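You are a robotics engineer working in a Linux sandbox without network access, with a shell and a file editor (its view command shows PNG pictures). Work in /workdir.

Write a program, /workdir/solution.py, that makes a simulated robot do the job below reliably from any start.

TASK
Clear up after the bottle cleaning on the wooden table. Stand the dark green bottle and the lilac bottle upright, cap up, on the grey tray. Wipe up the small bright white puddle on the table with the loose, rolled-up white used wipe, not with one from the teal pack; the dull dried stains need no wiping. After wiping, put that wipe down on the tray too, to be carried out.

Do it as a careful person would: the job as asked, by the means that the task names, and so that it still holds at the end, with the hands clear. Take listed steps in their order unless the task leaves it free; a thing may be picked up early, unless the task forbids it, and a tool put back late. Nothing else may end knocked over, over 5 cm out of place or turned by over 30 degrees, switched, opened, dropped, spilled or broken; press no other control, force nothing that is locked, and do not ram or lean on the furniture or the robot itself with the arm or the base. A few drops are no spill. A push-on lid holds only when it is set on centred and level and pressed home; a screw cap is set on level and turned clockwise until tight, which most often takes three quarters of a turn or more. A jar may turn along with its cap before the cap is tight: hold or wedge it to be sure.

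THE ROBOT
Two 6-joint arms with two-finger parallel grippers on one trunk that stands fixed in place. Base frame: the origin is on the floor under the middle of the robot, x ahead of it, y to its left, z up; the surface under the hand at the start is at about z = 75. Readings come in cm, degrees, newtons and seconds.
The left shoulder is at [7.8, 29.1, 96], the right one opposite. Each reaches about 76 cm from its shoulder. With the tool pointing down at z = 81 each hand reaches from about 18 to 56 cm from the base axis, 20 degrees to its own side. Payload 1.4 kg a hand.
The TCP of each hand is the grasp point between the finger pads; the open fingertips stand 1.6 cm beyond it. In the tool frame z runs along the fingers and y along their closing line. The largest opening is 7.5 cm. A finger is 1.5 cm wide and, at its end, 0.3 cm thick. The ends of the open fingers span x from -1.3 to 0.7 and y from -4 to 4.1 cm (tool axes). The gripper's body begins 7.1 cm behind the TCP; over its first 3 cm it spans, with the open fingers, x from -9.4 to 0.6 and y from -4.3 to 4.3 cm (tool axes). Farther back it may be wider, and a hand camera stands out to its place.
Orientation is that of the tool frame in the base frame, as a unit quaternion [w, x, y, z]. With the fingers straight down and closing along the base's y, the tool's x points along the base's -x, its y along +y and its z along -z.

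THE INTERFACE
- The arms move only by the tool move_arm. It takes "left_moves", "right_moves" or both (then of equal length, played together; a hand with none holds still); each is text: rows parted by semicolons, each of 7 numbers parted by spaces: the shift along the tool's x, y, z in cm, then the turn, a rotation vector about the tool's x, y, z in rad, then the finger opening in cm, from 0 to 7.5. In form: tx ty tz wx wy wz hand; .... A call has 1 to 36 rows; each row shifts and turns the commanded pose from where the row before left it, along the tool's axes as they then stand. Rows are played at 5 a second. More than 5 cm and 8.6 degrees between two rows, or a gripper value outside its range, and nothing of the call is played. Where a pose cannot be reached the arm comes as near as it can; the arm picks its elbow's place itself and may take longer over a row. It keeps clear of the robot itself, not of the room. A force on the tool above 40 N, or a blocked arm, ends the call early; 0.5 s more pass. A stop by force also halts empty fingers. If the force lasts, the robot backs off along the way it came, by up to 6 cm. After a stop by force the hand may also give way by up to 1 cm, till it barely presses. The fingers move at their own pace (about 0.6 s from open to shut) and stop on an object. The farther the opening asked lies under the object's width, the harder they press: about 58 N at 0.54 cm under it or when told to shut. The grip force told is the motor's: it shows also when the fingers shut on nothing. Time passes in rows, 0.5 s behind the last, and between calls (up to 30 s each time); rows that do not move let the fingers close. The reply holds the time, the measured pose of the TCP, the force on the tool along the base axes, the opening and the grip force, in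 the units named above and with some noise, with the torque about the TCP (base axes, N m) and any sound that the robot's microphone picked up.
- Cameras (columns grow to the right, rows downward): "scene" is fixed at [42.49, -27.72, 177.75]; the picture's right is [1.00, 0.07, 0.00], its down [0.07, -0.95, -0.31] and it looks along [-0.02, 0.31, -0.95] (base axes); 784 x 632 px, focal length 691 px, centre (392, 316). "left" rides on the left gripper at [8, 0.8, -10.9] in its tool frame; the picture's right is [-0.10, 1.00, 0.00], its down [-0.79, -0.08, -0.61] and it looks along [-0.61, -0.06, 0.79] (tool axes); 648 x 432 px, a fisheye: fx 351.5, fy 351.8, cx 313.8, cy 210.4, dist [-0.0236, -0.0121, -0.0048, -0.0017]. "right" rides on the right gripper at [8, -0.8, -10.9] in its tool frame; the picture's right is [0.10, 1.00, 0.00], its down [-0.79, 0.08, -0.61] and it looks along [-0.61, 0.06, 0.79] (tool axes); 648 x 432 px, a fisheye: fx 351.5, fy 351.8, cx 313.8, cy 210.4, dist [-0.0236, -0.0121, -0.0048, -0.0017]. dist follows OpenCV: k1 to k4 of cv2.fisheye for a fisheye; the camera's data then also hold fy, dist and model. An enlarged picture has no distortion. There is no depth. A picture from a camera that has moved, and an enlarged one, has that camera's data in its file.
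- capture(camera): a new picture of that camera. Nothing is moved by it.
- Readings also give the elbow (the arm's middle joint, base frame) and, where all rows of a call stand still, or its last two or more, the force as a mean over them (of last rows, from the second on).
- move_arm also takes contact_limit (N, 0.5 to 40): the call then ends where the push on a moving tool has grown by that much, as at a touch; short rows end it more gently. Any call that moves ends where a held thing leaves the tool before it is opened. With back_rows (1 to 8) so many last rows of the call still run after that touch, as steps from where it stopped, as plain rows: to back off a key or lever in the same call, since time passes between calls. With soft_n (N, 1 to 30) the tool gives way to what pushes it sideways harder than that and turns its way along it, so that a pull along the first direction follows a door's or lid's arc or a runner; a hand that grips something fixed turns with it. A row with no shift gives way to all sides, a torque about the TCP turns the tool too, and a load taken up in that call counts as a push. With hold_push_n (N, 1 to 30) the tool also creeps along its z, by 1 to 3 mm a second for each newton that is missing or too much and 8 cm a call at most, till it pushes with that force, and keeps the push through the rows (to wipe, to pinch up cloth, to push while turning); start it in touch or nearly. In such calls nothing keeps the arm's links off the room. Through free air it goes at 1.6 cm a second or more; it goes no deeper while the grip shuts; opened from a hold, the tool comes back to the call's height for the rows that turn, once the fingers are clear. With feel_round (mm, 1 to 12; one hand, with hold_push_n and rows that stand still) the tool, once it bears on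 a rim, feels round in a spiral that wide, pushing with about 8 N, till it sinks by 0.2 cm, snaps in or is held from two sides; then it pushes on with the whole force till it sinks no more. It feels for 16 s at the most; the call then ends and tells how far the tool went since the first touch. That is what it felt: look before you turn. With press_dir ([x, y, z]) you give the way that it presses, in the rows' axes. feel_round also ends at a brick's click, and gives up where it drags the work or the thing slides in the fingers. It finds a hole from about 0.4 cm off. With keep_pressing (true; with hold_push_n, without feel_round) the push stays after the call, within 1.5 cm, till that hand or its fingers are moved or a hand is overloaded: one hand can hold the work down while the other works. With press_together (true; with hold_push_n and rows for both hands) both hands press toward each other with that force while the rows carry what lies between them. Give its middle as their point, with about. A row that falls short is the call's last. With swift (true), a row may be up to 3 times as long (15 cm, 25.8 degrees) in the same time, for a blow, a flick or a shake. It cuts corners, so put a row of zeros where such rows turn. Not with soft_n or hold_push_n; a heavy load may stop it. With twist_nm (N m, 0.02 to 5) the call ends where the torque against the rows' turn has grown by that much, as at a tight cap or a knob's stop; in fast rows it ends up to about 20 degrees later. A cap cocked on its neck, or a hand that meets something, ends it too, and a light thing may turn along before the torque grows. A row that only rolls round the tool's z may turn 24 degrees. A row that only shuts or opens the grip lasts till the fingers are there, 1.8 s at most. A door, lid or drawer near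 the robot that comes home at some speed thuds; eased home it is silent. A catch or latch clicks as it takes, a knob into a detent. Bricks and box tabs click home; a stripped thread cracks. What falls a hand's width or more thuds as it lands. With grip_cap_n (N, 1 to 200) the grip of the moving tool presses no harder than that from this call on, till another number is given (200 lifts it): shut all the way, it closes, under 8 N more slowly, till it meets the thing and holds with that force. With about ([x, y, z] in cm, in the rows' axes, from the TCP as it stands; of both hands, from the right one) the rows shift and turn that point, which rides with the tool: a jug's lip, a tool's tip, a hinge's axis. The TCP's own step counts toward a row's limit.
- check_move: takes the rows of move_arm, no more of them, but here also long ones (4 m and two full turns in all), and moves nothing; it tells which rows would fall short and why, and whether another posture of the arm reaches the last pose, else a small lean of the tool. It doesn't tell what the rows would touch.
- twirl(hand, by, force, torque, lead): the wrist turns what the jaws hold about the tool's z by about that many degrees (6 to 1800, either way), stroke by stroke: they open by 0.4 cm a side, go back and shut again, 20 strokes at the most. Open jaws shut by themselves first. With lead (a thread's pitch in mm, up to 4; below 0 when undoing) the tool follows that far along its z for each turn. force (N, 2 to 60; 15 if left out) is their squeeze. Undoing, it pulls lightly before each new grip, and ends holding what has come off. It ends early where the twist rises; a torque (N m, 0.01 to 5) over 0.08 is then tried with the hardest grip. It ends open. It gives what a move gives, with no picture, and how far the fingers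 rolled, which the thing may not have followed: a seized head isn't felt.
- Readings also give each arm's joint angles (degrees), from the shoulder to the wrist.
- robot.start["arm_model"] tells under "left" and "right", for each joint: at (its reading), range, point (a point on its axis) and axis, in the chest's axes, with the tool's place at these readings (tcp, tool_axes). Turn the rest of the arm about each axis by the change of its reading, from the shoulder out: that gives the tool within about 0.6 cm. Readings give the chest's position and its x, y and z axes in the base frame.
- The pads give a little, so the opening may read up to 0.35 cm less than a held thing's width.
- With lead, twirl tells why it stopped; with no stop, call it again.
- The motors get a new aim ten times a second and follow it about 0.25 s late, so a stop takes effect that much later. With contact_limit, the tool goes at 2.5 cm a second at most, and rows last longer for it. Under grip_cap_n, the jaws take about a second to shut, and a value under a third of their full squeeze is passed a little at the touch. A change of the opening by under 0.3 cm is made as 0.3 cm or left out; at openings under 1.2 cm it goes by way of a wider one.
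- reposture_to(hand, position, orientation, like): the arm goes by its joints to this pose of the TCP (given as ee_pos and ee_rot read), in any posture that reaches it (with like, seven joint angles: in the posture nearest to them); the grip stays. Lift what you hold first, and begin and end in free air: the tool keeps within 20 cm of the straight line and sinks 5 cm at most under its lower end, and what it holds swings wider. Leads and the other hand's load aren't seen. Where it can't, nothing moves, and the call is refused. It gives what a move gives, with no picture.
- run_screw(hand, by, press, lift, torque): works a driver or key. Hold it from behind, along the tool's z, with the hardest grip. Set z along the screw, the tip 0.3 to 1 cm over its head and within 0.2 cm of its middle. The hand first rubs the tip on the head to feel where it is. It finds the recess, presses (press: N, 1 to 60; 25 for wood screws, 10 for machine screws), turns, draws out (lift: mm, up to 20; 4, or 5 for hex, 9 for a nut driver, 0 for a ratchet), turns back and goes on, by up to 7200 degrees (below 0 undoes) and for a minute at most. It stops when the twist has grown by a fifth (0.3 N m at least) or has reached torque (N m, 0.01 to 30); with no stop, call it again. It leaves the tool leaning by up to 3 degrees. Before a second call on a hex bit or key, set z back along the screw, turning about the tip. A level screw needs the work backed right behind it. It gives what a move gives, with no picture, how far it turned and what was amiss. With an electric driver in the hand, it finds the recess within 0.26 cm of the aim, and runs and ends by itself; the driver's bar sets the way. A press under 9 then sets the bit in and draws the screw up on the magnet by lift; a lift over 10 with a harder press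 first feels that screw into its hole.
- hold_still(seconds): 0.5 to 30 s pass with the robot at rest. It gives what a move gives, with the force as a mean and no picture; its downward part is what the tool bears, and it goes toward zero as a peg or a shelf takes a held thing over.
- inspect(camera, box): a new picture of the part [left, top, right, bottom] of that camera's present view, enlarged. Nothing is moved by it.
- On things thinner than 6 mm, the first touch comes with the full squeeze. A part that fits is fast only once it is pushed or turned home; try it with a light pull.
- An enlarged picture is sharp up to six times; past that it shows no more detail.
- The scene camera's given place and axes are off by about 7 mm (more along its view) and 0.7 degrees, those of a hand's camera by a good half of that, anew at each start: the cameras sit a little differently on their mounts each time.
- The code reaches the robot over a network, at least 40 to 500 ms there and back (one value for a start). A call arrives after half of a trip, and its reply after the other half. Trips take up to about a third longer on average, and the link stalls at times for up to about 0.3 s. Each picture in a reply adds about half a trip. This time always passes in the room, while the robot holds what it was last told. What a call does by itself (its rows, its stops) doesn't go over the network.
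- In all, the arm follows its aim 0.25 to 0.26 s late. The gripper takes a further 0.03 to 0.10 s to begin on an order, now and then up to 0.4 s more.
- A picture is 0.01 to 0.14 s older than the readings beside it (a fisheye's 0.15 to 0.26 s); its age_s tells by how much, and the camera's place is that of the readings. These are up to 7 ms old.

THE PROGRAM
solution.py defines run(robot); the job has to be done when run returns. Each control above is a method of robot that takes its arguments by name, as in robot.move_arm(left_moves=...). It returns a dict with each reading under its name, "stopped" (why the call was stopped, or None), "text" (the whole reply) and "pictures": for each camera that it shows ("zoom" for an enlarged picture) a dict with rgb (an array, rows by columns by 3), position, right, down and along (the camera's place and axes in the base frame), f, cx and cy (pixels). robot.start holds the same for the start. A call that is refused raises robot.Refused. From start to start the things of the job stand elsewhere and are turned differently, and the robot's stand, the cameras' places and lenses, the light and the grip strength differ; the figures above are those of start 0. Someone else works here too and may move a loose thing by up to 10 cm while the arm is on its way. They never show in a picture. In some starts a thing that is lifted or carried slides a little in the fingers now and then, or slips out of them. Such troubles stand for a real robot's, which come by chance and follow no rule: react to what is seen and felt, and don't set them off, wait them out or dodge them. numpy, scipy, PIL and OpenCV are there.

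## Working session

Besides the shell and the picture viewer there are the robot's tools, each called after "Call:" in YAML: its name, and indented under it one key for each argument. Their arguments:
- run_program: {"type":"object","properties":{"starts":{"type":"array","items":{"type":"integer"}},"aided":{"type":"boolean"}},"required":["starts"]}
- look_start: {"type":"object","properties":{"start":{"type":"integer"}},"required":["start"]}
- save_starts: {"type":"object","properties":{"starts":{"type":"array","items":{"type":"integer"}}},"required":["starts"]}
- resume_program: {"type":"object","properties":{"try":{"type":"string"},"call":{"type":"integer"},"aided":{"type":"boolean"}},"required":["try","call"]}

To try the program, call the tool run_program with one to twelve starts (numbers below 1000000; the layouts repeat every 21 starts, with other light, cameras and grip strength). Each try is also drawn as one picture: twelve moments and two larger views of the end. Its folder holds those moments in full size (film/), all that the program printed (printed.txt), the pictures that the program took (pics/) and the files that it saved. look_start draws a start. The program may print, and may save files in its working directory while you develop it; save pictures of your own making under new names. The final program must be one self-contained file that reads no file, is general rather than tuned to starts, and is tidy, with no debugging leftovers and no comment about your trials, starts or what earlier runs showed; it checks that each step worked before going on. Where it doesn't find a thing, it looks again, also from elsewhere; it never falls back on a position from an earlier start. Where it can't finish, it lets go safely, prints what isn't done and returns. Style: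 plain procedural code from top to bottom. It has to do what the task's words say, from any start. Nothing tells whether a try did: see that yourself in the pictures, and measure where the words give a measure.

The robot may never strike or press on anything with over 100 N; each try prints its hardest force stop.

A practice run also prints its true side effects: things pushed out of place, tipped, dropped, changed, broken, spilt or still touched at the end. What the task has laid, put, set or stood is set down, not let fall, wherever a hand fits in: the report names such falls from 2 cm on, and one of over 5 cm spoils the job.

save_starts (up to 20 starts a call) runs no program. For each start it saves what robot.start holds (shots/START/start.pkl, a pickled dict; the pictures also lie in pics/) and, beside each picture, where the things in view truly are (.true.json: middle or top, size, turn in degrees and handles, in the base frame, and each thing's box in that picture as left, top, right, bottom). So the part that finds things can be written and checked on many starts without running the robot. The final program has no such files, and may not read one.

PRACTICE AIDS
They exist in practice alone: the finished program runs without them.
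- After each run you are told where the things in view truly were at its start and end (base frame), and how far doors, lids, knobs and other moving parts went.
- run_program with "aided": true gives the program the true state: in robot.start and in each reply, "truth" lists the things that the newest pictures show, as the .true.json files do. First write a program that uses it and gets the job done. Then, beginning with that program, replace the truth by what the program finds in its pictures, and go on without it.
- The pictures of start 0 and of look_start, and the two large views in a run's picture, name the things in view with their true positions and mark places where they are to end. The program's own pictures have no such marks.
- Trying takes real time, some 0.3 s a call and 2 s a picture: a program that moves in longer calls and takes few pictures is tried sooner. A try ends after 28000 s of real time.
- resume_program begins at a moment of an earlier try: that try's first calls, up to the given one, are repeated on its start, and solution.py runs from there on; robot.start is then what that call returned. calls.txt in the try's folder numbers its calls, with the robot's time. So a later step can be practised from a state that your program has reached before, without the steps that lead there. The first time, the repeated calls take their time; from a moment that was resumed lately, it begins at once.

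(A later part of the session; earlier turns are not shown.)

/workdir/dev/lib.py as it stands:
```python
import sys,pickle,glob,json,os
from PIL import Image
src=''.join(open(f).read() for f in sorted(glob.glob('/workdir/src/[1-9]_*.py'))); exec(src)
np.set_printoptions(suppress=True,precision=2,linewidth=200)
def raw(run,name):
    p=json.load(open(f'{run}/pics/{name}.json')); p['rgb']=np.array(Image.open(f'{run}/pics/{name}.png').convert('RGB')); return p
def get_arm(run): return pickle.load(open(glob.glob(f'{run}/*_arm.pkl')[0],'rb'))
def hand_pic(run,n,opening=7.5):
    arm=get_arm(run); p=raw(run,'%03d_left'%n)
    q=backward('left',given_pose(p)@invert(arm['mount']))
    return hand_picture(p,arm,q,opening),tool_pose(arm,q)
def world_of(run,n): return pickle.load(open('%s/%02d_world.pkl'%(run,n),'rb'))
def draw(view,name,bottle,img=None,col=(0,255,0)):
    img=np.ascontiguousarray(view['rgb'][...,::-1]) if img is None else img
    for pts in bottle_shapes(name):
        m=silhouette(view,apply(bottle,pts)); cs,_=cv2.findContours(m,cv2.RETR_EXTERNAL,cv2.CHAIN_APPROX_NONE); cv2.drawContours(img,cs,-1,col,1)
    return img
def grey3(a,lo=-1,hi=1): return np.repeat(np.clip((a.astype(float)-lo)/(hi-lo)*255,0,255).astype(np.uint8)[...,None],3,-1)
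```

```bash
cd /workdir && ls && ls dev src && cat dev/build.sh && wc -l src/*.py && cat dev/t22.py
```

```text
dev
log.txt
pics
runs
shots
solution.py
src
start0
dev:
base.py
build.sh
cal.pkl
cam.py
e1.py
e2.py
ed.py
film.py
held.py
lib.py
log.py
m0.png
m1.png
m2.png
m3.png
mont.py
nowipe.py
reg.py
slip.py
src_v015
src_v016
src_v021
sum.py
t.png
t1.py
t10.py
t11.py
t12.py
t13.py
t14.py
t15.py
t16.py
t17.py
t18.py
t19.py
t2.png
t2.py
t20.py
t21.py
t22.py
t23.py
t24.py
t25.py
t26.py
t27.py
t28.py
t29.py
t3.py
t30.py
t31.py
t4.py
t5.py
t6.py
t7.py
t8.py
t9.py
tile.py
views.pkl
wslip.py
x1.py
x2.py
x3.py

src:
1_geo.py
2_see.py
3_plan.py
4_act.py
#!/bin/bash
cd /workdir; cat src/[1-9]_*.py "$@" > solution.py
  432 src/1_geo.py
  418 src/2_see.py
  403 src/3_plan.py
  500 src/4_act.py
 1753 total
# regression on saved starts: bottle place and cap direction against the truth
exec(open('/workdir/dev/lib.py').read())
import time
res=[];t0=time.time()
for s in range(int(sys.argv[1]),int(sys.argv[2])):
    st=pickle.load(open(f'shots/{s}/start.pkl','rb')); arms={h:new_arm(st,h) for h in SIDE}
    sc=scene_picture(st['pictures']['scene'],np.vstack([arm_spheres(a,read_joints(st,h),7.5) for h,a in arms.items()]))
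    T={t['name']:t for t in (lambda j:j if isinstance(j,list) else j['things'])(json.load(open(glob.glob(f'shots/{s}/pics/*scene.true.json')[0])))}
    tray=find_tray(sc)
    if tray is None: print(s,'no tray'); tray=pose([40,-20,0])
    off=None
    for name,k in (('green','dark green bottle'),('lilac','lilac bottle')):
        b=find_bottle([sc],name,tray)
        if k not in T: print(s,name,'not in truth',None if b is None else apply(b,MIDDLE)); continue
        c=np.array(T[k]['centre'])
        vis=sample(sc,sc['clear'],c[None,None],smooth=False)[0,0]
        if b is None: print(s,name,'NONE',c,'visible',vis); continue
        e=apply(b,MIDDLE)[:2]-c[:2]
        ang=0
        if name=='green': ang=(heading(b[:3,2])-(T[k]['yaw']-90 if 'yaw' in T[k] else 76)+180)%360-180
        if np.linalg.norm(e)>3.3 or abs(ang)>6 or is_standing(b)!=(name=='lilac'): print(s,name,'BAD',e,ang,is_standing(b))
print('done %.0fs'%(time.time()-t0))
```

```bash
cd /workdir && cat src/1_geo.py src/2_see.py
```

```text
"""Clear up after the bottle cleaning.

Both bottles are stood on the tray, the puddle is wiped up with the used wipe,
and the wipe is laid on the tray.

All places are in the frame in which the scene camera sees the table. An arm is
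calibrated against that frame by matching the wood grain in the pictures of its
hand camera. Lengths are in cm, angles in degrees, poses are 4 x 4 matrices.
"""
import itertools

import cv2
import numpy as np
from scipy.optimize import least_squares, minimize
from scipy.spatial import cKDTree
from scipy.spatial.transform import Rotation

# The robot
SIDE = {"left": 1.0, "right": -1.0}
UPPER_ARM, FOREARM, FOREARM_BEND, WRIST_LINK = 26.4, 25.22, 13.74, 7.39
WRIST_IN_TOOL = np.array([-4.42, 0.0, -16.63])
JOINT_LOW = np.array([-60.0, -45.0, 33.0, -85.0, 15.0, -114.0])
JOINT_HIGH = np.array([100.0, 110.0, 160.0, 86.0, 165.0, 114.0])
JOINT_RESERVE = np.array([10.0, 6.0, 6.0, 1.8, 8.0, 3.5])
STAND_CORNER = np.array([16.5, 45.0, 88.0])
FINGERTIPS = np.array([[0.6, -3.9, 1.6], [0.6, 3.9, 1.6]])
OPEN, WIPE_OPENING = 7.5, 5.0
APPROACH, CARRY, TIP_LIFT = 11.0, 7.0, 0.7
WIPE_GRIP, WIPING_PUSH, TOUCH = 30.0, 3.0, 25.0
NO_LOAD = np.zeros((0, 4))
PARKED = np.array([-35.0, -10.0, 100.0, 85.0, 90.0, 0.0])
HOME = np.array([10.0, 5.0, 90.0, 80.0, 90.0, 0.0])
LOOKOUTS = np.array([
    [0, 10, 85, 85, 90, 0], [15, 20, 75, 85, 90, -75], [20, 20, 75, 85, 90, 80],
    [25, 40, 50, 75, 112, 20], [10, 38, 55, 65, 90, 0], [0, 25, 70, 80, 72, 0],
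    [35, 15, 80, 85, 90, 60], [55, 25, 70, 80, 90, 0], [-10, 25, 70, 85, 90, 40],
], float)

# The things. A profile lists height, half thickness and half width.
TABLE = 75.0
TRAY_HALF = np.array([21.5, 16.0])
TRAY_FLOOR, TRAY_RIM = TABLE + 0.4, TABLE + 2.2
BOTTLES = {
    "green": {
        "profile": np.array([[0, 1.7, 2.55], [0.5, 1.9, 2.88], [9.3, 2.0, 3.02], [10.5, 1.85, 2.8],
                             [13.7, 1.3, 1.85], [16.3, 1.1, 1.5], [16.65, 1.05, 1.35]]),
        "cap": 13.9, "holds": (7.5, 9.0)},
    "lilac": {
        "profile": np.array([[0, 1.55, 2.75], [0.5, 1.85, 3.12], [6.0, 1.85, 3.12], [12.0, 1.8, 3.0],
                             [14.85, 1.75, 2.82], [15.5, 1.55, 2.65]]),
        "cap": 12.5, "holds": (8.0, 10.0, 11.0)},
}
LACKS = {"green": "the green bottle does not stand on the tray", "lilac": "the lilac bottle does not stand on the tray",
         "puddle": "the puddle is not wiped up", "wipe": "the wipe does not lie on the tray"}
SEARCH_PLACES = np.array([[40, 28, 80], [52, 35, 80], [32, 15, 77], [55, 12, 80], [35, -10, 80], [48, -12, 80]], float)
TRIES = 6
# Gap to other things and leans from a lying bottle's axis that a grasp may have, from best to worst.
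GRASP_DEMANDS = [(3.0, (57, 63, 70)), (1.5, (57, 63, 70, 78)), (1.5, (-75, -65, 85)), (0.3, (-75, -65, 63, 70, 78))]
STANDING_LEANS = (-45, -30, -15, 0, 15, 25, 35, 45, 55, 65)
SHIFTING_LEANS = (-108, -90, -72, -57, 57, 72, 90, 108, 122)
MIDDLE = np.array([0.0, 0.0, 8.0])
X, Y, Z = np.eye(3)


class Trouble(Exception):
    """A step did not work out."""


# ---------------------------------------------------------------- geometry

def turn(vector):
    """Rotation matrix of a rotation vector in degrees."""
    return cv2.Rodrigues(np.radians(np.asarray(vector, float)))[0]


def turn_of(matrix):
    """Rotation vector in degrees of a rotation matrix or a pose."""
    return Rotation.from_matrix(matrix[:3, :3]).as_rotvec(degrees=True)


def pose(position=(0, 0, 0), rotation=np.eye(3)):
    matrix = np.eye(4)
    matrix[:3, :3], matrix[:3, 3] = rotation, position
    return matrix


def invert(matrix):
    return pose(-matrix[:3, 3] @ matrix[:3, :3], matrix[:3, :3].T)


def apply(matrix, points):
    return np.asarray(points, float) @ matrix[:3, :3].T + matrix[:3, 3]


def shifted(matrix, by):
    return pose(matrix[:3, 3] + by, matrix[:3, :3])


def nudged(matrix, step):
    """The pose shifted by step[:3] and turned on the spot by step[3:]."""
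    return pose(matrix[:3, 3] + step[:3], turn(step[3:]) @ matrix[:3, :3])


def difference(start, end):
    """The step that nudges one pose into the other."""
    return np.concatenate([end[:3, 3] - start[:3, 3], turn_of(end[:3, :3] @ start[:3, :3].T)])


def heading(vector):
    return np.degrees(np.arctan2(vector[1], vector[0]))


def angle_between(a, b):
    return np.degrees(np.arccos(np.clip(a @ b, -1, 1)))


# -------------------------------------------------------------- kinematics

def shoulder(hand):
    return np.array([6.0, 30.0 * SIDE[hand], 96.0])


def forward(hand, q):
    """Nominal tool pose, and the places of elbow, wrist, hand joint and its motor."""
    side = SIDE[hand]
    plane = turn(-side * q[0] * Z)
    pitches = np.radians([q[1], q[1] + q[2] - FOREARM_BEND])
    links = np.outer(np.sin(pitches), plane[:, 0]) + np.outer(np.cos(pitches), Z)
    elbow = shoulder(hand) + 2.0 * plane[:, 0] + UPPER_ARM * links[0]
    wrist = elbow + FOREARM * links[1]
    pitched = plane @ turn((q[1] + q[2] + q[3]) * Y)
    joint = wrist + WRIST_LINK * pitched[:, 2]
    axes = pitched @ turn(-side * (q[4] - 90) * X) @ turn(-side * q[5] * Z)
    return (pose(joint - axes @ WRIST_IN_TOOL, axes),
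            np.array([elbow, wrist, joint, joint - 4.0 * pitched[:, 0]]))


def backward(hand, tool):
    """Nominal joint angles of a tool pose; if it is too far off, the arm points at it."""
    side = SIDE[hand]
    joint = apply(tool, WRIST_IN_TOOL) - shoulder(hand)
    swing = heading(joint)
    axes = turn(-swing * Z) @ tool[:3, :3]
    pitch = np.arctan2(axes[0, 2], axes[2, 2]) % (2 * np.pi)
    out = np.hypot(joint[0], joint[1]) - 2.0 - WRIST_LINK * np.sin(pitch)
    up = joint[2] - WRIST_LINK * np.cos(pitch)
    cosine = np.clip((out ** 2 + up ** 2 - UPPER_ARM ** 2 - FOREARM ** 2) / (2 * UPPER_ARM * FOREARM), -1, 0.994)
    bend = np.arccos(cosine)
    q2 = np.degrees(np.arctan2(out, up) - np.arctan2(FOREARM * np.sin(bend), UPPER_ARM + FOREARM * cosine))
    q3 = np.degrees(bend) + FOREARM_BEND
    q5 = 90 + side * np.degrees(np.arcsin(np.clip(axes[1, 2], -1, 1)))
    q6 = -side * np.degrees(np.arctan2(axes[1, 0], axes[1, 1]))
    return np.array([-side * swing, q2, q3, np.degrees(pitch) - q2 - q3, q5, q6])


def read_joints(reading, hand):
    return np.delete(np.array(reading[hand + "_joint angles"], float), 2)


def new_arm(start, hand):
    """The model of an arm, as yet uncalibrated."""
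    mount = invert(forward(hand, read_joints(start, hand))[0]) @ given_pose(start["pictures"][hand])
    return {"hand": hand, "base": pose(), "offsets": np.zeros(6), "mount": mount, "lens": mount,
            "tool_from_lens": invert(mount), "sightings": [], "tried": [], "grip": OPEN, "load": NO_LOAD}


def lens_pose(arm, q):
    return arm["base"] @ forward(arm["hand"], q + arm["offsets"])[0] @ arm["lens"]


def tool_pose(arm, q):
    return lens_pose(arm, q) @ arm["tool_from_lens"]


def solve_joints(arm, tool):
    nominal = invert(arm["base"]) @ tool @ invert(arm["lens"] @ arm["tool_from_lens"])
    return backward(arm["hand"], nominal) - arm["offsets"]


def joints_for(arm, tool):
    """Joint readings that truly bring the tool to a pose, or None if that is not comfortably in reach."""
    q = solve_joints(arm, tool)
    return q if np.all((q > JOINT_LOW) & (q < JOINT_HIGH)) else None


def joints_near(arm, tool):
    """Joint readings for a pose with the joints' reserve used up, or None if they miss it by much."""
    q = np.clip(solve_joints(arm, tool), JOINT_LOW - JOINT_RESERVE, JOINT_HIGH + JOINT_RESERVE)
    miss = difference(tool_pose(arm, q), tool)
    return q if np.linalg.norm(miss[:3]) < 1.2 and np.linalg.norm(miss[3:]) < 8 else None


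def hand_spheres(opening):
    """Spheres (x, y, z, radius) in the tool's frame that cover the hand; the first four are the fingertips."""
    finger = np.array([[0.4, 0.2, 1.4, 0.2], [-1.1, 0.2, 1.4, 0.2],
                       [0.1, 0.5, -0.5, 0.55], [-2.4, 0.5, -0.5, 0.55],
                       [-0.3, 0.9, -2.6, 0.9], [-2.0, 0.9, -2.6, 0.9], [-3.7, 0.9, -2.8, 0.9],
                       [-1.0, 2.0, -5.3, 1.7], [-3.6, 2.0, -5.3, 1.7], [-6.0, 2.0, -5.6, 1.7],
                       [-8.2, 2.6, -6.6, 1.4]]) + [0, opening / 2, 0, 0]
    fingers = np.stack([finger, finger * [1, -1, 1, 1]], 1).reshape(-1, 4)
    palm = [[x, y, -8.0, 2.2] for x in (-1.4, -4.4, -7.4) for y in (-3.0, 0.0, 3.0)]
    rest = [[-4.4, 0, -12.0, 3.8], [8.7, 0, -11.8, 2.4], [5.0, 0, -11.5, 1.2], [2.0, 0, -11.5, 1.2]]
    return np.vstack([fingers, palm, rest])


def arm_spheres(arm, q, opening, load=NO_LOAD):
    """Spheres (x, y, z, radius) that cover the hand, its load and the arm."""
    hand = np.vstack([hand_spheres(opening), load])
    elbow, wrist, joint, motor = apply(arm["base"], forward(arm["hand"], q + arm["offsets"])[1])
    links = np.vstack([joint, motor, np.linspace(wrist, elbow, 6), np.linspace(elbow, shoulder(arm["hand"]), 5)[1:-1]])
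    return np.vstack([np.column_stack([apply(tool_pose(arm, q), hand[:, :3]), hand[:, 3]]),
                      np.column_stack([links, np.full(len(links), 4.6)])])


# ----------------------------------------------------------------- cameras

def given_pose(picture):
    axes = np.array([picture["right"], picture["down"], picture["along"]]).T
    return pose(picture["position"], Rotation.from_matrix(axes).as_matrix())


def fisheye_gain(picture, angle):
    return 1 + sum(k * angle ** (2 * n + 2) for n, k in enumerate(picture["dist"]))


def project(picture, points):
    """Pixels at which a picture shows points."""
    seen = apply(invert(picture["pose"]), points)
    if "dist" in picture:
        off = np.hypot(seen[..., 0], seen[..., 1]) + 1e-9
        angle = np.minimum(np.arctan2(off, seen[..., 2]), 1.3)
        scale = angle * fisheye_gain(picture, angle) / off
    else:
        scale = 1 / np.maximum(seen[..., 2], 1e-3)
    return seen[..., :2] * scale[..., None] * picture["f"] + [picture["cx"], picture["cy"]]


def on_plane(picture, pixels, height):
    """Points at a given height that a picture shows at these pixels."""
    flat = (np.asarray(pixels, float) - [picture["cx"], picture["cy"]]) / picture["f"]
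    if "dist" in picture:
        off = np.linalg.norm(flat, axis=-1, keepdims=True) + 1e-9
        angle = off
        for _ in range(8):
            angle = off / fisheye_gain(picture, angle)
        flat = flat * np.tan(angle) / off
    rays = np.concatenate([flat, np.ones_like(flat[..., :1])], -1) @ picture["pose"][:3, :3].T
    eye = picture["pose"][:3, 3]
    return eye + rays * (height - eye[2]) / np.minimum(rays[..., 2:], -1e-3)


def sample(picture, layer, points, smooth=True):
    """Values of a layer of the picture at a 2-d array of points; zero outside the picture."""
    pixels = project(picture, points).astype(np.float32)
    return cv2.remap(layer, pixels[..., 0], pixels[..., 1],
                     cv2.INTER_LINEAR if smooth else cv2.INTER_NEAREST)


def silhouette(picture, points):
    """Mask of the convex outline of points in a picture."""
    pixels = np.clip(project(picture, points), -3000, 3000)
    mask = np.zeros(picture["rgb"].shape[:2], np.uint8)
    return cv2.fillConvexPoly(mask, cv2.convexHull((pixels * 16).astype(np.int32)), 1, shift=4)


def hand_picture(picture, arm, q, opening):
    """A hand camera's picture with its pose, and a mask of what the gripper leaves clear."""
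    picture = dict(picture, pose=lens_pose(arm, q))
    edges = [(1.7, -1.4, 0.4), (-2.5, -4.6, 1.9), (-4.8, -7.2, 3.4), (-6.0, -9.5, 4.5)]
    parts = [[(x, side * (opening / 2 + y), z) for z, back, thick in edges for x in (0.7, back) for y in (-0.1, thick)]
             for side in (-1, 1)]
    parts.append([(x, y, z) for x in (0.7, -9.5) for y in range(-8, 9, 2) for z in (-5.7, -10.0)])
    hidden = np.max([silhouette(picture, apply(tool_pose(arm, q), part)) for part in parts], 0)
    return dict(picture, clear=1 - cv2.dilate(hidden, np.ones((7, 7), np.uint8)))


def scene_picture(picture, spheres):
    """A scene camera's picture with its pose, and a mask of what the arms leave clear."""
    picture = dict(picture, pose=given_pose(picture), clear=np.ones(picture["rgb"].shape[:2], np.uint8))
    depths = apply(invert(picture["pose"]), spheres[:, :3])[:, 2]
    for (u, v), radius, depth in zip(project(picture, spheres[:, :3]), spheres[:, 3], depths):
        if depth > 10:
            cv2.circle(picture["clear"], (int(u), int(v)), int((1.15 * radius + 0.7) * picture["f"] / depth), 0, -1)
    return picture


def colours(rgb):
    """Brightness and tints of a picture, and masks of the colours that matter on this table."""
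    red, green, blue = np.moveaxis(cv2.GaussianBlur(rgb.astype(np.float32), (0, 0), 0.8), -1, 0)
    redness, blueness = np.log((red + 8) / (green + 8)), np.log((blue + 8) / (green + 8))
    bright = np.maximum(red, green)
    lilac = (redness > 0.13) & (redness < 0.5) & (blueness > -0.06) & (redness + blueness > 0.17)
    neutral = (redness > -0.13) & (redness < 0.2) & (blueness < 0.09) & (blueness > -0.27)
    return {
        "bright": bright, "redness": redness, "blueness": blueness, "lilac": lilac,
        "green": (redness < -0.06) & (blueness < -0.17) & (redness + blueness < -0.36),
        "wood": (redness > 0.17) & (blueness < -0.62) & (redness - blueness > 1.05) & (bright > 22),
        "grey": neutral & ~lilac & (bright > 58),
    }


# ------------------------------------------------------------- calibration

CELL = 0.2
GRID = np.stack([*np.meshgrid(np.arange(10, 100, CELL), np.arange(-60, 70, CELL))], -1)
GRID = np.concatenate([GRID, np.full_like(GRID[..., :1], TABLE)], -1)


def grain(picture):
    """The wood grain of a picture laid flat on the table grid, and where it is seen."""
    wood = cv2.erode(colours(picture["rgb"])["wood"].astype(np.uint8), np.ones((5, 5), np.uint8))
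    seen = sample(picture, wood, GRID, smooth=False).astype(np.float32)
    sight = GRID - picture["pose"][:3, 3]
    sight /= np.linalg.norm(sight, axis=-1, keepdims=True)
    seen *= (sight @ picture["pose"][:3, 2] > 0.55) & (sight[..., 2] < -0.3)
    shade = np.log(picture["rgb"][..., :2].astype(np.float32).sum(-1) + 10)
    shade = sample(picture, cv2.GaussianBlur(shade, (0, 0), 0.7), GRID)

    def blur(layer, sigma):
        return cv2.GaussianBlur(layer * seen, (0, 0), sigma) / (cv2.GaussianBlur(seen, (0, 0), sigma) + 1e-6)

    detail = blur(shade, 0.9) - blur(shade, 3.5)
    return (detail / np.sqrt(blur(detail ** 2, 6) + 0.004 ** 2) * seen).astype(np.float32), seen


def match_patches(reference, picture, reach, half=18):
    """Table places of grain patches, their shifts to the reference, and how firm each shift is."""
    detail, seen = grain(picture)
    edge = half + reach
    matches = []
    for i, j in itertools.product(*(range(edge, size - edge, 14) for size in detail.shape)):
        patch = np.s_[i - half:i + half, j - half:j + half]
        if seen[patch].mean() < 0.5 or reference[1][patch].mean() < 0.4:
            continue
        area = reference[0][i - edge:i + edge, j - edge:j + edge]
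< truncated lines 336-574 >
...2.morphologyEx(np.uint8(masks["wood"] | bare_tray(view, tray, masks)), cv2.MORPH_OPEN, disc(7))
    like = np.select([masks[name], bare > 0, ~before_table], [1.0, -1.0, 0.0], 0.7)
    view["like"] = (like * view["clear"]).astype(np.float32)
    view["weight"] = (1.0 if "dist" in picture else 0.5) * (distance / view["f"]) ** 2
    return view


def likeness(views, shapes, bottle):
    """How well a bottle at this pose explains the views, in cm2 of matching outline."""
    whole, cap = (apply(bottle, shape) for shape in shapes)
    score = 0.0
    for view in views:
        inside = silhouette(view, whole)
        score += view["weight"] * (covered(view["like"], inside) + 0.5 * covered(view["paint"], inside)
                                   - 1.2 * covered(view["paint"], silhouette(view, cap)))
    return score


def bottle_shapes(name):
    """Points of the whole bottle and of its cap."""
    top = BOTTLES[name]["profile"][-1, 0]
    return bottle_points(name), bottle_points(name, [BOTTLES[name]["cap"] + 0.5, top])


def resting(name, tray, standing, x, y, yaw):
    """Pose of a bottle that stands or lies with its middle over (x, y)."""
    if standing:
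        return pose([x, y, min(ground(tray, [x, y, 0]), TRAY_FLOOR)], turn(yaw * Z))
    profile = BOTTLES[name]["profile"]
    along = np.linspace(-7.5, 7.5, 16)
    floor = ground(tray, np.array([x, y, 0]) + np.outer(along, turn(yaw * Z)[:, 0]))
    needed = floor + np.interp(along + MIDDLE[2], profile[:, 0], profile[:, 1])
    slopes = np.linspace(-0.25, 0.25, 21)
    heights = (needed - np.outer(slopes, along)).max(1)
    best = (heights + 0.01 * np.abs(slopes)).argmin()
    axes = turn(yaw * Z) @ turn((90 - np.degrees(np.arctan(slopes[best]))) * Y)
    return pose(np.array([x, y, heights[best]]) - axes @ MIDDLE, axes)


def is_standing(bottle):
    return bottle[2, 2] > 0.7


def is_on_tray(world, name):
    bottle = world["bottles"].get(name)
    return bottle is not None and is_standing(bottle) and depth_in_tray(world["tray"], bottle[:3, 3]) > 4.5


def refit_bottle(views, name, tray, bottle):
    """The resting pose near this one that explains the views best."""
    shapes, standing = bottle_shapes(name), is_standing(bottle)
    place = np.array([*apply(bottle, MIDDLE)[:2], heading(bottle[:, 0 if standing else 2])])
    step = climb(lambda x: likeness(views, shapes, resting(name, tray, standing, *(place + x))), [0.8, 0.8, 15.0])
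    return resting(name, tray, standing, *(place + step))


def is_filled(view, name, bottle, gaps=0.18):
    """Whether something fills the outline of a bottle at this pose and stands out there from the table or the tray."""
    outline = silhouette(view, apply(bottle, bottle_points(name)))
    inside, round_it = cv2.erode(outline, disc(7)), cv2.dilate(outline, disc(25)) - cv2.dilate(outline, disc(9))
    judged, bare = np.uint8(view["like"] != 0), np.uint8(view["like"] < 0)
    return (covered(judged, inside) > 0.25 * cv2.countNonZero(inside)
            and covered(bare, inside) < gaps * covered(judged, inside)
            and covered(bare, round_it) > 0.25 * covered(judged, round_it))


def is_gone(view, name, bottle):
    """Whether a view shows the bare table or tray where a bottle is meant to be."""
    inside = cv2.erode(silhouette(view, apply(bottle, bottle_points(name))), disc(7))
    return covered(np.uint8(view["like"] < 0), inside) > 0.4 * cv2.countNonZero(inside)


def is_painted(view, name, bottle):
    """Whether the outline of a bottle at this pose holds most of what has the bottle's colour."""
    inside = silhouette(view, apply(bottle, bottle_points(name)))
    return covered(view["paint"], inside) > max(0.04 * covered(view["clear"], inside), 0.7 * view["paint"].sum())


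def fit_bottle(views, name, tray, seeds):
    """The likeliest believable pose of a bottle whose colour is at one of the seeds, the lowest first; or None."""
    def score(bottle):
        return likeness(views, shapes, bottle)

    shapes = bottle_shapes(name)
    standing = [resting(name, tray, True, x + dx, y + dy, yaw) for x, y, _ in seeds
                for yaw in range(0, 180, 45) for dx, dy in itertools.product((-2, 0, 2), repeat=2)]
    lying = [resting(name, tray, False, *apply(pose(seeds[0], turn(yaw * Z)), [dx, dy, 0])[:2], yaw)
             for yaw in range(0, 360, 20) for dx in (-6, -3, 0, 3, 6) for dy in (-1, 1)]
    fits = [refit_bottle(views, name, tray, guess)
            for guesses in (standing, lying) for guess in sorted(guesses, key=score)[-3:]]
    end_for_end = max(fits[3:], key=score) @ pose(2 * MIDDLE, turn(180 * X))
    fits.append(refit_bottle(views, name, tray, end_for_end))
    return max((fit for fit in fits if is_filled(views[0], name, fit) and is_painted(views[0], name, fit)
                and not any(is_gone(view, name, fit) for view in views)), key=score, default=None)


def find_bottle(pictures, name, tray):
    """Pose of a resting bottle that the first picture shows and the others agree with, or None."""
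    paint = colours(pictures[0]["rgb"])[name] * pictures[0]["clear"]
    paint = cv2.morphologyEx(paint, cv2.MORPH_OPEN, np.ones((2, 2), np.uint8))
    spots = [pixels[paint[pixels[:, 1], pixels[:, 0]] > 0] for pixels in blobs(cv2.dilate(paint, disc(13)))]
    for pixels in sorted(spots, key=len, reverse=True)[:6]:
        seeds = [on_plane(pictures[0], pixels.mean(0), TABLE + height) for height in (3.0, 7.0, 11.0)]
        if len(pixels) >= 40 and seeds[1][0] > STAND_CORNER[0] and np.linalg.norm(seeds[1][:2]) < 95:
            bottle = fit_bottle([close_up(picture, seeds[1], name, tray) for picture in pictures], name, tray, seeds)
            if bottle is not None:
                return bottle
    return None


def follow_bottle(picture, name, tray, bottle):
    """Pose of a bottle seen before: found by its colour, or by its outline where only its cap shows; or None."""
    found = find_bottle([picture], name, tray)
    if found is not None or not is_standing(bottle):
        return found
    view = close_up(picture, apply(bottle, MIDDLE), name, tray)
    found = refit_bottle([view], name, tray, bottle)
    if is_filled(view, name, found, 0.3) and np.linalg.norm(found[:2, 3] - bottle[:2, 3]) < 2.5:
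        return pose(found[:3, 3], turn(heading(bottle[:, 0]) * Z))
    return None


def markings(picture):
    """The fine light and dark pattern of a picture."""
    shade = np.log(picture["rgb"].astype(np.float32).sum(-1) + 30)
    return np.tanh(6 * (cv2.GaussianBlur(shade, (0, 0), 2.0) - cv2.GaussianBlur(shade, (0, 0), 7.0)))


def skin(name):
    """Points of a bottle's side in rows and columns, and the outward direction at each."""
    heights = np.arange(0.4, BOTTLES[name]["profile"][-1, 0] - 0.3, 0.2)
    points = bottle_points(name, heights, 96).reshape(len(heights), 96, 3)
    normals = np.cross(np.roll(points, -1, 1) - np.roll(points, 1, 1), Z)
    return points, normals / np.linalg.norm(normals, axis=-1, keepdims=True)


def unwrap(picture, pattern, surface, bottle):
    """A picture's pattern on the side of a bottle at this pose, and where the side is in sight."""
    points = apply(bottle, surface[0])
    sight = picture["pose"][:3, 3] - points
    facing = (sight * (surface[1] @ bottle[:3, :3].T)).sum(-1) > 0.45 * np.linalg.norm(sight, axis=-1)
    return sample(picture, pattern, points), facing * sample(picture, picture["clear"], points, smooth=False)


def fit_held(pictures, name, tray, tool, grasp, label):
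    """The tool's pose in the frame of the bottle that it holds, which may have slid or tilted between the pads.

    The hand camera's picture, which comes first, is matched with the label as it was unwrapped at the grasp.
    """
    shapes, surface, pattern = bottle_shapes(name), skin(name), markings(pictures[0])
    views = [close_up(picture, apply(tool @ invert(grasp), MIDDLE), name, tray) for picture in pictures]

    def slid(x):
        return pose(x[:3], turn(x[3] * Y)) @ invert(grasp)

    def score(x):
        seen, in_sight = unwrap(pictures[0], pattern, surface, tool @ slid(x))
        both = (in_sight * label[1]) > 0
        now, then = seen[both], label[0][both]
        match = now @ then / np.sqrt((now @ now + 20) * (then @ then + 20))
        outline = likeness(views, shapes, tool @ slid(x))
        return 40 * match + 0.5 * outline - np.sum((x / [3.5, 0.5, 3.5, 20.0]) ** 2)

    axis = grasp[2, :3]
    guesses = [np.array([*(turn(tilt * Y) @ axis * slide), tilt])
               for slide in np.arange(-6, 2.1, 0.4) for tilt in range(-24, 25, 8)]
    fits = [guess + climb(lambda x: score(guess + x), [0.4, 0.1, 0.4, 4.0])
            for guess in [np.zeros(4)] + sorted(guesses, key=score)[-2:]]
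    return invert(slid(max(fits, key=score)))


def outlines(picture, bottles):
    """Mask of the bottles in a picture, with a margin."""
    mask = np.zeros(picture["clear"].shape, np.uint8)
    for name, bottle in bottles.items():
        mask |= silhouette(picture, apply(bottle, (bottle_points(name) - MIDDLE) * [1.35, 1.2, 1.1] + MIDDLE))
    return mask


def measure(places):
    """Middle, direction and size of a patch of grid places."""
    spreads, axes = np.linalg.eigh(np.cov(places[:, :2].T))
    return {"middle": places.mean(0), "yaw": heading(axes[:, 1]), "places": places[::7],
            "width": np.sqrt(12 * spreads[0]), "length": np.sqrt(12 * spreads[1]), "area": len(places) * CELL ** 2}


def ring_round(cells):
    """Mask on the table grid of the near surroundings of these cells."""
    hull = cv2.fillConvexPoly(np.zeros(GRID.shape[:2], np.uint8), cv2.convexHull(cells), 1)
    return cv2.dilate(hull, disc(17)) - cv2.dilate(hull, disc(7))


def white_patches(picture, tray, bottles, height):
    """White things that lie free on the wood, each as its outline at the given height."""
    masks, level = colours(picture["rgb"]), shifted_grid(height)
    over_tray = silhouette(picture, apply(tray, np.vstack([tray_outline(-0.8, TRAY_RIM), tray_outline(1.0, TABLE)])))
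    visible = picture["clear"] * (1 - outlines(picture, bottles)) * (1 - over_tray)
    seen, white, wood = (sample(picture, visible * np.uint8(mask), level, smooth=False)
                         for mask in (1, masks["grey"], masks["wood"]))
    white = cv2.morphologyEx(white * (GRID[..., 0] > STAND_CORNER[0] - 2), cv2.MORPH_OPEN, np.ones((5, 5), np.uint8))
    patches = []
    for cells in blobs(cv2.morphologyEx(white, cv2.MORPH_CLOSE, np.ones((3, 3), np.uint8))):
        ring = ring_round(cells)
        lies_free = cv2.mean(seen, ring)[0] > 0.65 and covered(wood, ring) > 0.75 * covered(seen, ring)
        if lies_free and len(cells) * CELL ** 2 > 4:
            patches.append(measure(level[cells[:, 1], cells[:, 0]]))
    return [patch for patch in patches if np.linalg.norm(patch["middle"][:2]) < 75]


def creased_patches(picture, tray, bottles):
    """Things on the tray that stand out by sharp edges and are no shadows; a wet wipe is as grey as the tray."""
    level = shifted_grid(TRAY_FLOOR + 0.8)
    floor = silhouette(picture, apply(tray, tray_outline(3.6, TRAY_FLOOR)))
    seen = sample(picture, picture["clear"] * (1 - outlines(picture, bottles)) * floor, level, smooth=False)
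    seen = cv2.erode(seen, disc(5))
    shade = np.log(sample(picture, colours(picture["rgb"])["bright"], level) + 5)
    edges = seen * (cv2.morphologyEx(shade, cv2.MORPH_GRADIENT, np.ones((3, 3), np.uint8)) > 0.16)
    creased = cv2.morphologyEx(cv2.morphologyEx(edges, cv2.MORPH_CLOSE, disc(25)), cv2.MORPH_OPEN, disc(9))
    patches = []
    for cells in blobs(creased):
        at = cells[:, 1], cells[:, 0]
        is_light = np.percentile(shade[at], 75) > cv2.mean(shade, ring_round(cells) * seen)[0] + 0.08
        if is_light and len(cells) * CELL ** 2 > 14:
            patches.append(measure(level[at]))
    return patches


def find_wipe(picture, tray, bottles):
    """The patch on the table or the tray that is most like the wipe, or None."""
    patches = [patch for patch in white_patches(picture, tray, bottles, TABLE + 1.2)
               if 7 < patch["length"] < 16 and 1.3 < patch["width"] < 10]
    return min(patches + creased_patches(picture, tray, bottles), default=None,
               key=lambda patch: abs(patch["length"] - 10) + abs(patch["width"] - 2.8))


def find_puddle(picture, tray, bottles):
    """The white patch on the table that is most like a small puddle, or None."""
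    patches = [patch for patch in white_patches(picture, tray, bottles, TABLE)
               if 2 < patch["width"] and patch["length"] < 7]
    return max(patches, key=lambda patch: patch["area"], default=None)


def find_smears(picture, tray, bottles, middle):
    """Places round the puddle where the wood looks whitened, or None if the picture doesn't show the spot."""
    offsets = np.arange(-9, 9, CELL)
    area = np.dstack([*np.meshgrid(middle[0] + offsets, middle[1] + offsets), np.full((len(offsets),) * 2, TABLE)])
    hidden = outlines(picture, bottles) | silhouette(picture, apply(tray, np.vstack(
        [tray_outline(-1.2, TABLE), tray_outline(-1.2, TRAY_RIM)])))
    visible = sample(picture, picture["clear"] * (1 - hidden), area, smooth=False) > 0
    distances = np.linalg.norm(area - middle, axis=-1)
    if visible[distances < 5].mean() < 0.95:
        return None
    rgb = cv2.GaussianBlur(sample(picture, picture["rgb"].astype(np.float32), area), (0, 0), 1.0)
    whiteness = rgb[..., 2] / (rgb[..., 0] + 12)
    smeared = visible & (distances < 8.5) & (whiteness > np.median(whiteness[visible]) + 0.11)
    return area[cv2.morphologyEx(smeared.astype(np.uint8), cv2.MORPH_OPEN, np.ones((2, 2), np.uint8)) > 0]


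def find_clutter(picture, tray, bottles, flat_things):
    """Points that fill whatever else stands about, as far as its outline in the picture allows.

    A place hidden behind a known thing counts as taken only if something shows above it against the table.
    """
    masks = colours(picture["rgb"])
    taken = (~(masks["wood"] | bare_tray(picture, tray, masks))).astype(np.uint8)
    taken = cv2.morphologyEx(cv2.morphologyEx(taken, cv2.MORPH_CLOSE, np.ones((3, 3), np.uint8)),
                             cv2.MORPH_OPEN, np.ones((9, 9), np.uint8))
    table = cv2.fillConvexPoly(np.zeros_like(taken), cv2.convexHull(blobs(masks["wood"])[0]), 1)
    known = outlines(picture, bottles) | (1 - picture["clear"])
    for thing in flat_things:
        known |= cv2.dilate(silhouette(picture, thing["places"]), np.ones((11, 11), np.uint8))
    levels = np.array([shifted_grid(height)[::5, ::5] for height in TABLE + np.arange(0.5, 19, 1.5)])
    taken, strange, table = (np.array([sample(picture, mask, level, smooth=False) for level in levels]) > 0
                             for mask in (taken, 1 - known, table))
    filled = np.logical_and.accumulate(taken)
    telling = filled & strange & (table | strange[0])
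    return levels[filled & (telling.sum(0) > 2) & (levels[..., 0] > STAND_CORNER[0] + 3.5)]
```

```bash
cd /workdir && sed -n 330,432p src/1_geo.py; sed -n 1,145p src/2_see.py
```

```text
    matches = []
    for i, j in itertools.product(*(range(edge, size - edge, 14) for size in detail.shape)):
        patch = np.s_[i - half:i + half, j - half:j + half]
        if seen[patch].mean() < 0.5 or reference[1][patch].mean() < 0.4:
            continue
        area = reference[0][i - edge:i + edge, j - edge:j + edge]
        energy = np.maximum(cv2.matchTemplate(area ** 2, seen[patch], cv2.TM_CCORR), 0) + 20
        score = cv2.matchTemplate(area, detail[patch], cv2.TM_CCORR)
        score /= np.sqrt(energy * (detail[patch] ** 2).sum() + 1e-6)
        v, u = np.unravel_index(score.argmax(), score.shape)
        if score[v, u] < 0.35 or not (0 < u < 2 * reach and 0 < v < 2 * reach):
            continue
        near = score[v - 1:v + 2, u - 1:u + 2].astype(float)
        skew = (near[0, 2] + near[2, 0] - near[0, 0] - near[2, 2]) / 4
        curve = np.array([[2 * near[1, 1] - near[1, 0] - near[1, 2], skew],
                          [skew, 2 * near[1, 1] - near[0, 1] - near[2, 1]]])
        if np.linalg.det(curve) < 1e-6:
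            continue
        slope = [(near[1, 2] - near[1, 0]) / 2, (near[2, 1] - near[0, 1]) / 2]
        shift = np.array([u, v]) - reach + np.clip(np.linalg.solve(curve, slope), -1, 1)
        firmness = np.linalg.cholesky(curve / np.trace(curve) + 0.05 * np.eye(2)).T
        matches.append((GRID[patch][seen[patch] > 0].mean(0), shift * CELL, firmness))
    return [np.array(column) for column in zip(*matches)] if len(matches) >= 30 else None


def register(reference, picture):
    """True pose of a hand camera and its covariance, or None if too little grain matches."""
    step = np.zeros(6)
    prior = np.diag(np.array([1.5, 1.5, 1.0, 4.0, 4.0, 4.0]) ** -2)
    chance = np.random.default_rng(0)

    def moved(by):
        return dict(picture, pose=nudged(picture["pose"], by))

    def solve(weights):
        normal = np.einsum("n,nia,nib->ab", weights, slopes, slopes) / 0.15 ** 2 + prior
        pull = np.einsum("n,nia,ni->a", weights, slopes, shifts) / 0.15 ** 2 - prior @ step
        return np.linalg.solve(normal, pull), normal

    def agreement(change):
        return np.exp(-((slopes @ change - shifts) ** 2).sum(1) / tolerance ** 2)

    for reach, tolerance in ((26, 0.5), (8, 0.3), (4, 0.2)):
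        matches = match_patches(reference, moved(step), reach)
        if matches is None:
            return None
        places, shifts, firmness = matches
        pixels = project(moved(step), places)
        slopes = firmness @ np.stack([(on_plane(moved(step + 0.01 * axis), pixels, TABLE) - places)[:, :2] / 0.01
                                      for axis in np.eye(6)], -1)
        shifts = np.einsum("nij,nj->ni", firmness, shifts)
        guesses = [solve(1.0 * (chance.permutation(len(places)) < 4))[0] for _ in range(150)]
        change = max([np.zeros(6)] + guesses, key=lambda guess: agreement(guess).sum())
        for _ in range(6):
            change, normal = solve(agreement(change))
        support = agreement(change).sum()
        step = step + change
    if support < max(55, 0.65 * len(places)):
        return None
    return nudged(picture["pose"], step), np.linalg.inv(normal)


def fit_arm(arm):
    """Fit the arm's base, joint offsets and camera mount to all its registered pictures."""
    middle = pose([45, 0, TABLE])
    spread = np.array([1.5, 1.5, 0.7, 0.5, 0.5, 0.7, 1, 1, 1, 4, 4, 4, 2, 2, 2, 3, 3, 3])
    noise = np.diag(np.array([0.1, 0.1, 0.1, 0.15, 0.15, 0.15]) ** 2)
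    whiteners = [np.linalg.inv(np.linalg.cholesky(4 * covariance + noise))
                 for _, _, covariance in arm["sightings"]]

    def misfit(x):
        arm["base"] = nudged(middle, x[:6]) @ invert(middle)
        arm["lens"] = nudged(pose(), x[6:12]) @ arm["mount"]
        arm["offsets"] = x[12:]
        errors = [whitener @ difference(lens_pose(arm, q), lens)
                  for (q, lens, _), whitener in zip(arm["sightings"], whiteners)]
        return np.concatenate(errors + [x / spread])

    misfit(least_squares(misfit, np.zeros(18), loss="soft_l1", f_scale=2.0).x)


def fit_fingers(arm, pictures):
    """Find where the open fingertips, the dark shapes that stay put in all pictures, sit before the lens."""
    lightest = np.max([picture["rgb"][..., 0] for picture in pictures], 0)
    view = dict(pictures[0], pose=arm["mount"])
    tips = []
    for u, v in np.round(project(view, FINGERTIPS)).astype(int):
        window = lightest[v - 32:v + 45, u - 35:u + 35]
        dark = window < (np.percentile(window, 4) + np.percentile(window, 70)) / 2
        _, labels, stats, _ = cv2.connectedComponentsWithStats(dark.astype(np.uint8))
        if len(stats) < 2:
            return
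        rows, columns = np.nonzero(labels == 1 + stats[1:, cv2.CC_STAT_AREA].argmax())
        tips.append([u - 35 + columns[rows < rows.min() + 3].mean(), v - 32 + rows.min()])

    def misfit(shift):
        seen = project(dict(view, pose=shifted(arm["mount"], shift)), FINGERTIPS)
        return np.concatenate([(seen - tips).ravel(), shift / 0.3])

    found = least_squares(misfit, np.zeros(3))
    if found.cost < 25:
        arm["tool_from_lens"] = invert(shifted(arm["mount"], found.x))


# -------------------------------------------------------------- perception

def oval(half_x, half_y, power, count):
    angles = np.linspace(0, 2 * np.pi, count, endpoint=False)
    circle = np.stack([np.cos(angles), np.sin(angles)], -1)
    return np.sign(circle) * np.abs(circle) ** (2 / power) * [half_x, half_y]


def bottle_points(name, heights=None, count=24):
    """Surface points in the bottle's frame: z runs from foot to cap, y along the width."""
    profile = BOTTLES[name]["profile"]
    rings = []
    for height in profile[:, 0] if heights is None else heights:
        halves = [np.interp(height, profile[:, 0], profile[:, column]) for column in (1, 2)]
        rings.append(np.column_stack([oval(*halves, 2.65, count), np.full(count, height)]))
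    return np.vstack(rings)


def bottle_cloud(name, rings=12):
    return bottle_points(name, np.linspace(0, BOTTLES[name]["profile"][-1, 0], rings))


def tray_outline(inset, height):
    """Points round the tray in its own frame, this far in from its edge."""
    directions = oval(1, 1, 2, 40)
    return np.column_stack([np.sign(directions.round(6)) * (TRAY_HALF - 5.0) + (5.0 - inset) * directions,
                            np.full(40, height)])


def depth_in_tray(tray, points):
    """How far points lie inside the tray's outer edge; below zero outside it."""
    beyond = np.abs(apply(invert(tray), points)[..., :2]) - (TRAY_HALF - 5.0)
    return 5.0 - np.linalg.norm(np.maximum(beyond, 0), axis=-1) - np.minimum(beyond.max(-1), 0)


def ground(tray, points):
    """Height of the table or the tray under points."""
    return np.interp(depth_in_tray(tray, points), [-0.3, 0.0, 1.2, 3.0], [TABLE, TRAY_RIM, TRAY_RIM, TRAY_FLOOR])


def disc(size):
    return cv2.getStructuringElement(cv2.MORPH_ELLIPSE, (size, size))


def covered(layer, mask):
    return cv2.mean(layer, mask)[0] * cv2.countNonZero(mask)


def climb(score, steps):
    """The offset from zero that maximises a score, sought in steps of about this size."""
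    best = np.zeros(len(steps))
    for scale in (1.0, 0.4):
        simplex = best + np.vstack([np.zeros(len(steps)), np.diag(steps) * scale])
        best = minimize(lambda x: -score(x), best, method="Nelder-Mead",
                        options={"initial_simplex": simplex, "xatol": 0.03, "fatol": np.inf}).x
    return best


def blobs(mask):
    """Pixel lists (column, row) of the connected parts of a mask, largest first."""
    _, labels, stats, _ = cv2.connectedComponentsWithStats(mask.astype(np.uint8))
    order = 1 + np.argsort(-stats[1:, cv2.CC_STAT_AREA])
    return [np.argwhere(labels == label)[:, ::-1] for label in order[:25]]


def tray_layer(picture):
    """One where a picture has the tray's grey, minus two where it shows wood."""
    masks = colours(picture["rgb"])
    grey = masks["grey"] & (masks["bright"] < 1.15 * np.median(masks["bright"][masks["wood"]]))
    return (grey.astype(np.float32) - 2 * masks["wood"]) * picture["clear"]


def tray_fill(picture, layer, tray):
    """Grey inside the rim of a tray at this pose, less the grey just outside it, in shares of the tray's area."""
    rim = apply(tray, tray_outline(0.0, TRAY_RIM))
    inside = silhouette(picture, rim)
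    outside = cv2.subtract(silhouette(picture, apply(tray, tray_outline(-2.0, TRAY_RIM))), inside)
    area = cv2.contourArea(project(picture, rim).astype(np.float32))
    return (covered(layer, inside) - 0.5 * covered(layer, outside)) / area


def refit_tray(picture, layer, guess):
    def moved(x):
        return nudged(guess, [x[0], x[1], 0, 0, 0, x[2]])

    return moved(climb(lambda x: tray_fill(picture, layer, moved(x)) - 2e-5 * x @ x, [3.0, 3.0, 8.0]))


def find_tray(picture):
    """Pose of the tray on the floor plane, or None."""
    layer = tray_layer(picture)
    flat = sample(picture, np.uint8(layer > 0), shifted_grid(TRAY_FLOOR), smooth=False)
    flat = cv2.morphologyEx(flat * (GRID[..., 0] > STAND_CORNER[0]), cv2.MORPH_OPEN, np.ones((21, 21), np.uint8))
    for cells in blobs(flat)[:3]:
        middle = GRID[cells[:, 1], cells[:, 0], :2].mean(0)
        if len(cells) * CELL ** 2 > 250 and abs(middle[1]) < 45:
            guesses = [pose([*middle, 0], turn(yaw * Z)) for yaw in range(0, 180, 10)]
            tray = refit_tray(picture, layer, max(guesses, key=lambda guess: tray_fill(picture, layer, guess)))
            if tray_fill(picture, layer, tray) > 0.5:
                return tray
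    return None


def shifted_grid(height):
    return GRID + (height - TABLE) * Z


def pixel_grid(picture):
    rows, columns = picture["rgb"].shape[:2]
    return np.dstack(np.meshgrid(np.arange(columns), np.arange(rows)))


def bare_tray(picture, tray, masks):
    """Mask of the pixels that show the tray itself."""
    over = depth_in_tray(tray, on_plane(picture, pixel_grid(picture), TRAY_RIM - 0.5)) > -0.8
    grey = over & masks["grey"]
    if grey.sum() < 200:
        return grey
    usual = {key: np.median(masks[key][grey]) for key in ("bright", "redness", "blueness")}
    return (over & (np.abs(masks["redness"] - usual["redness"]) < 0.09)
            & (np.abs(masks["blueness"] - usual["blueness"] + 0.04) < 0.14)
            & (masks["bright"] > 0.45 * usual["bright"]) & (masks["bright"] < 1.45 * usual["bright"]))


def close_up(picture, middle, name, tray, size=300):
    """An undistorted view of the place of a bottle, with layers that tell what looks like it."""
    eye = picture["pose"][:3, 3]
    distance = np.linalg.norm(middle - eye)
    along = (middle - eye) / distance
    right = np.cross(picture["pose"][:3, 1], along)
    right /= np.linalg.norm(right)
    view = {"pose": pose(eye, np.array([right, np.cross(along, right), along]).T),
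            "f": size * max(distance, 14.0) / 30.0, "cx": size / 2, "cy": size / 2,
            "rgb": np.zeros((size, size, 3), np.uint8)}
    rays = apply(view["pose"], np.dstack([(pixel_grid(view) - size / 2) / view["f"], np.ones((size, size))]))
    view["rgb"] = sample(picture, picture["rgb"], rays)
    view["clear"] = sample(picture, picture["clear"], rays, smooth=False)
    masks = colours(view["rgb"])
    before_table = np.linalg.norm(on_plane(view, pixel_grid(view), TABLE)[..., :2] - [50, 0], axis=-1) < 70
    view["paint"] = (masks[name] * view["clear"]).astype(np.float32)
    bare = cv2.morphologyEx(np.uint8(masks["wood"] | bare_tray(view, tray, masks)), cv2.MORPH_OPEN, disc(7))
    like = np.select([masks[name], bare > 0, ~before_table], [1.0, -1.0, 0.0], 0.7)
    view["like"] = (like * view["clear"]).astype(np.float32)
    view["weight"] = (1.0 if "dist" in picture else 0.5) * (distance / view["f"]) ** 2
```

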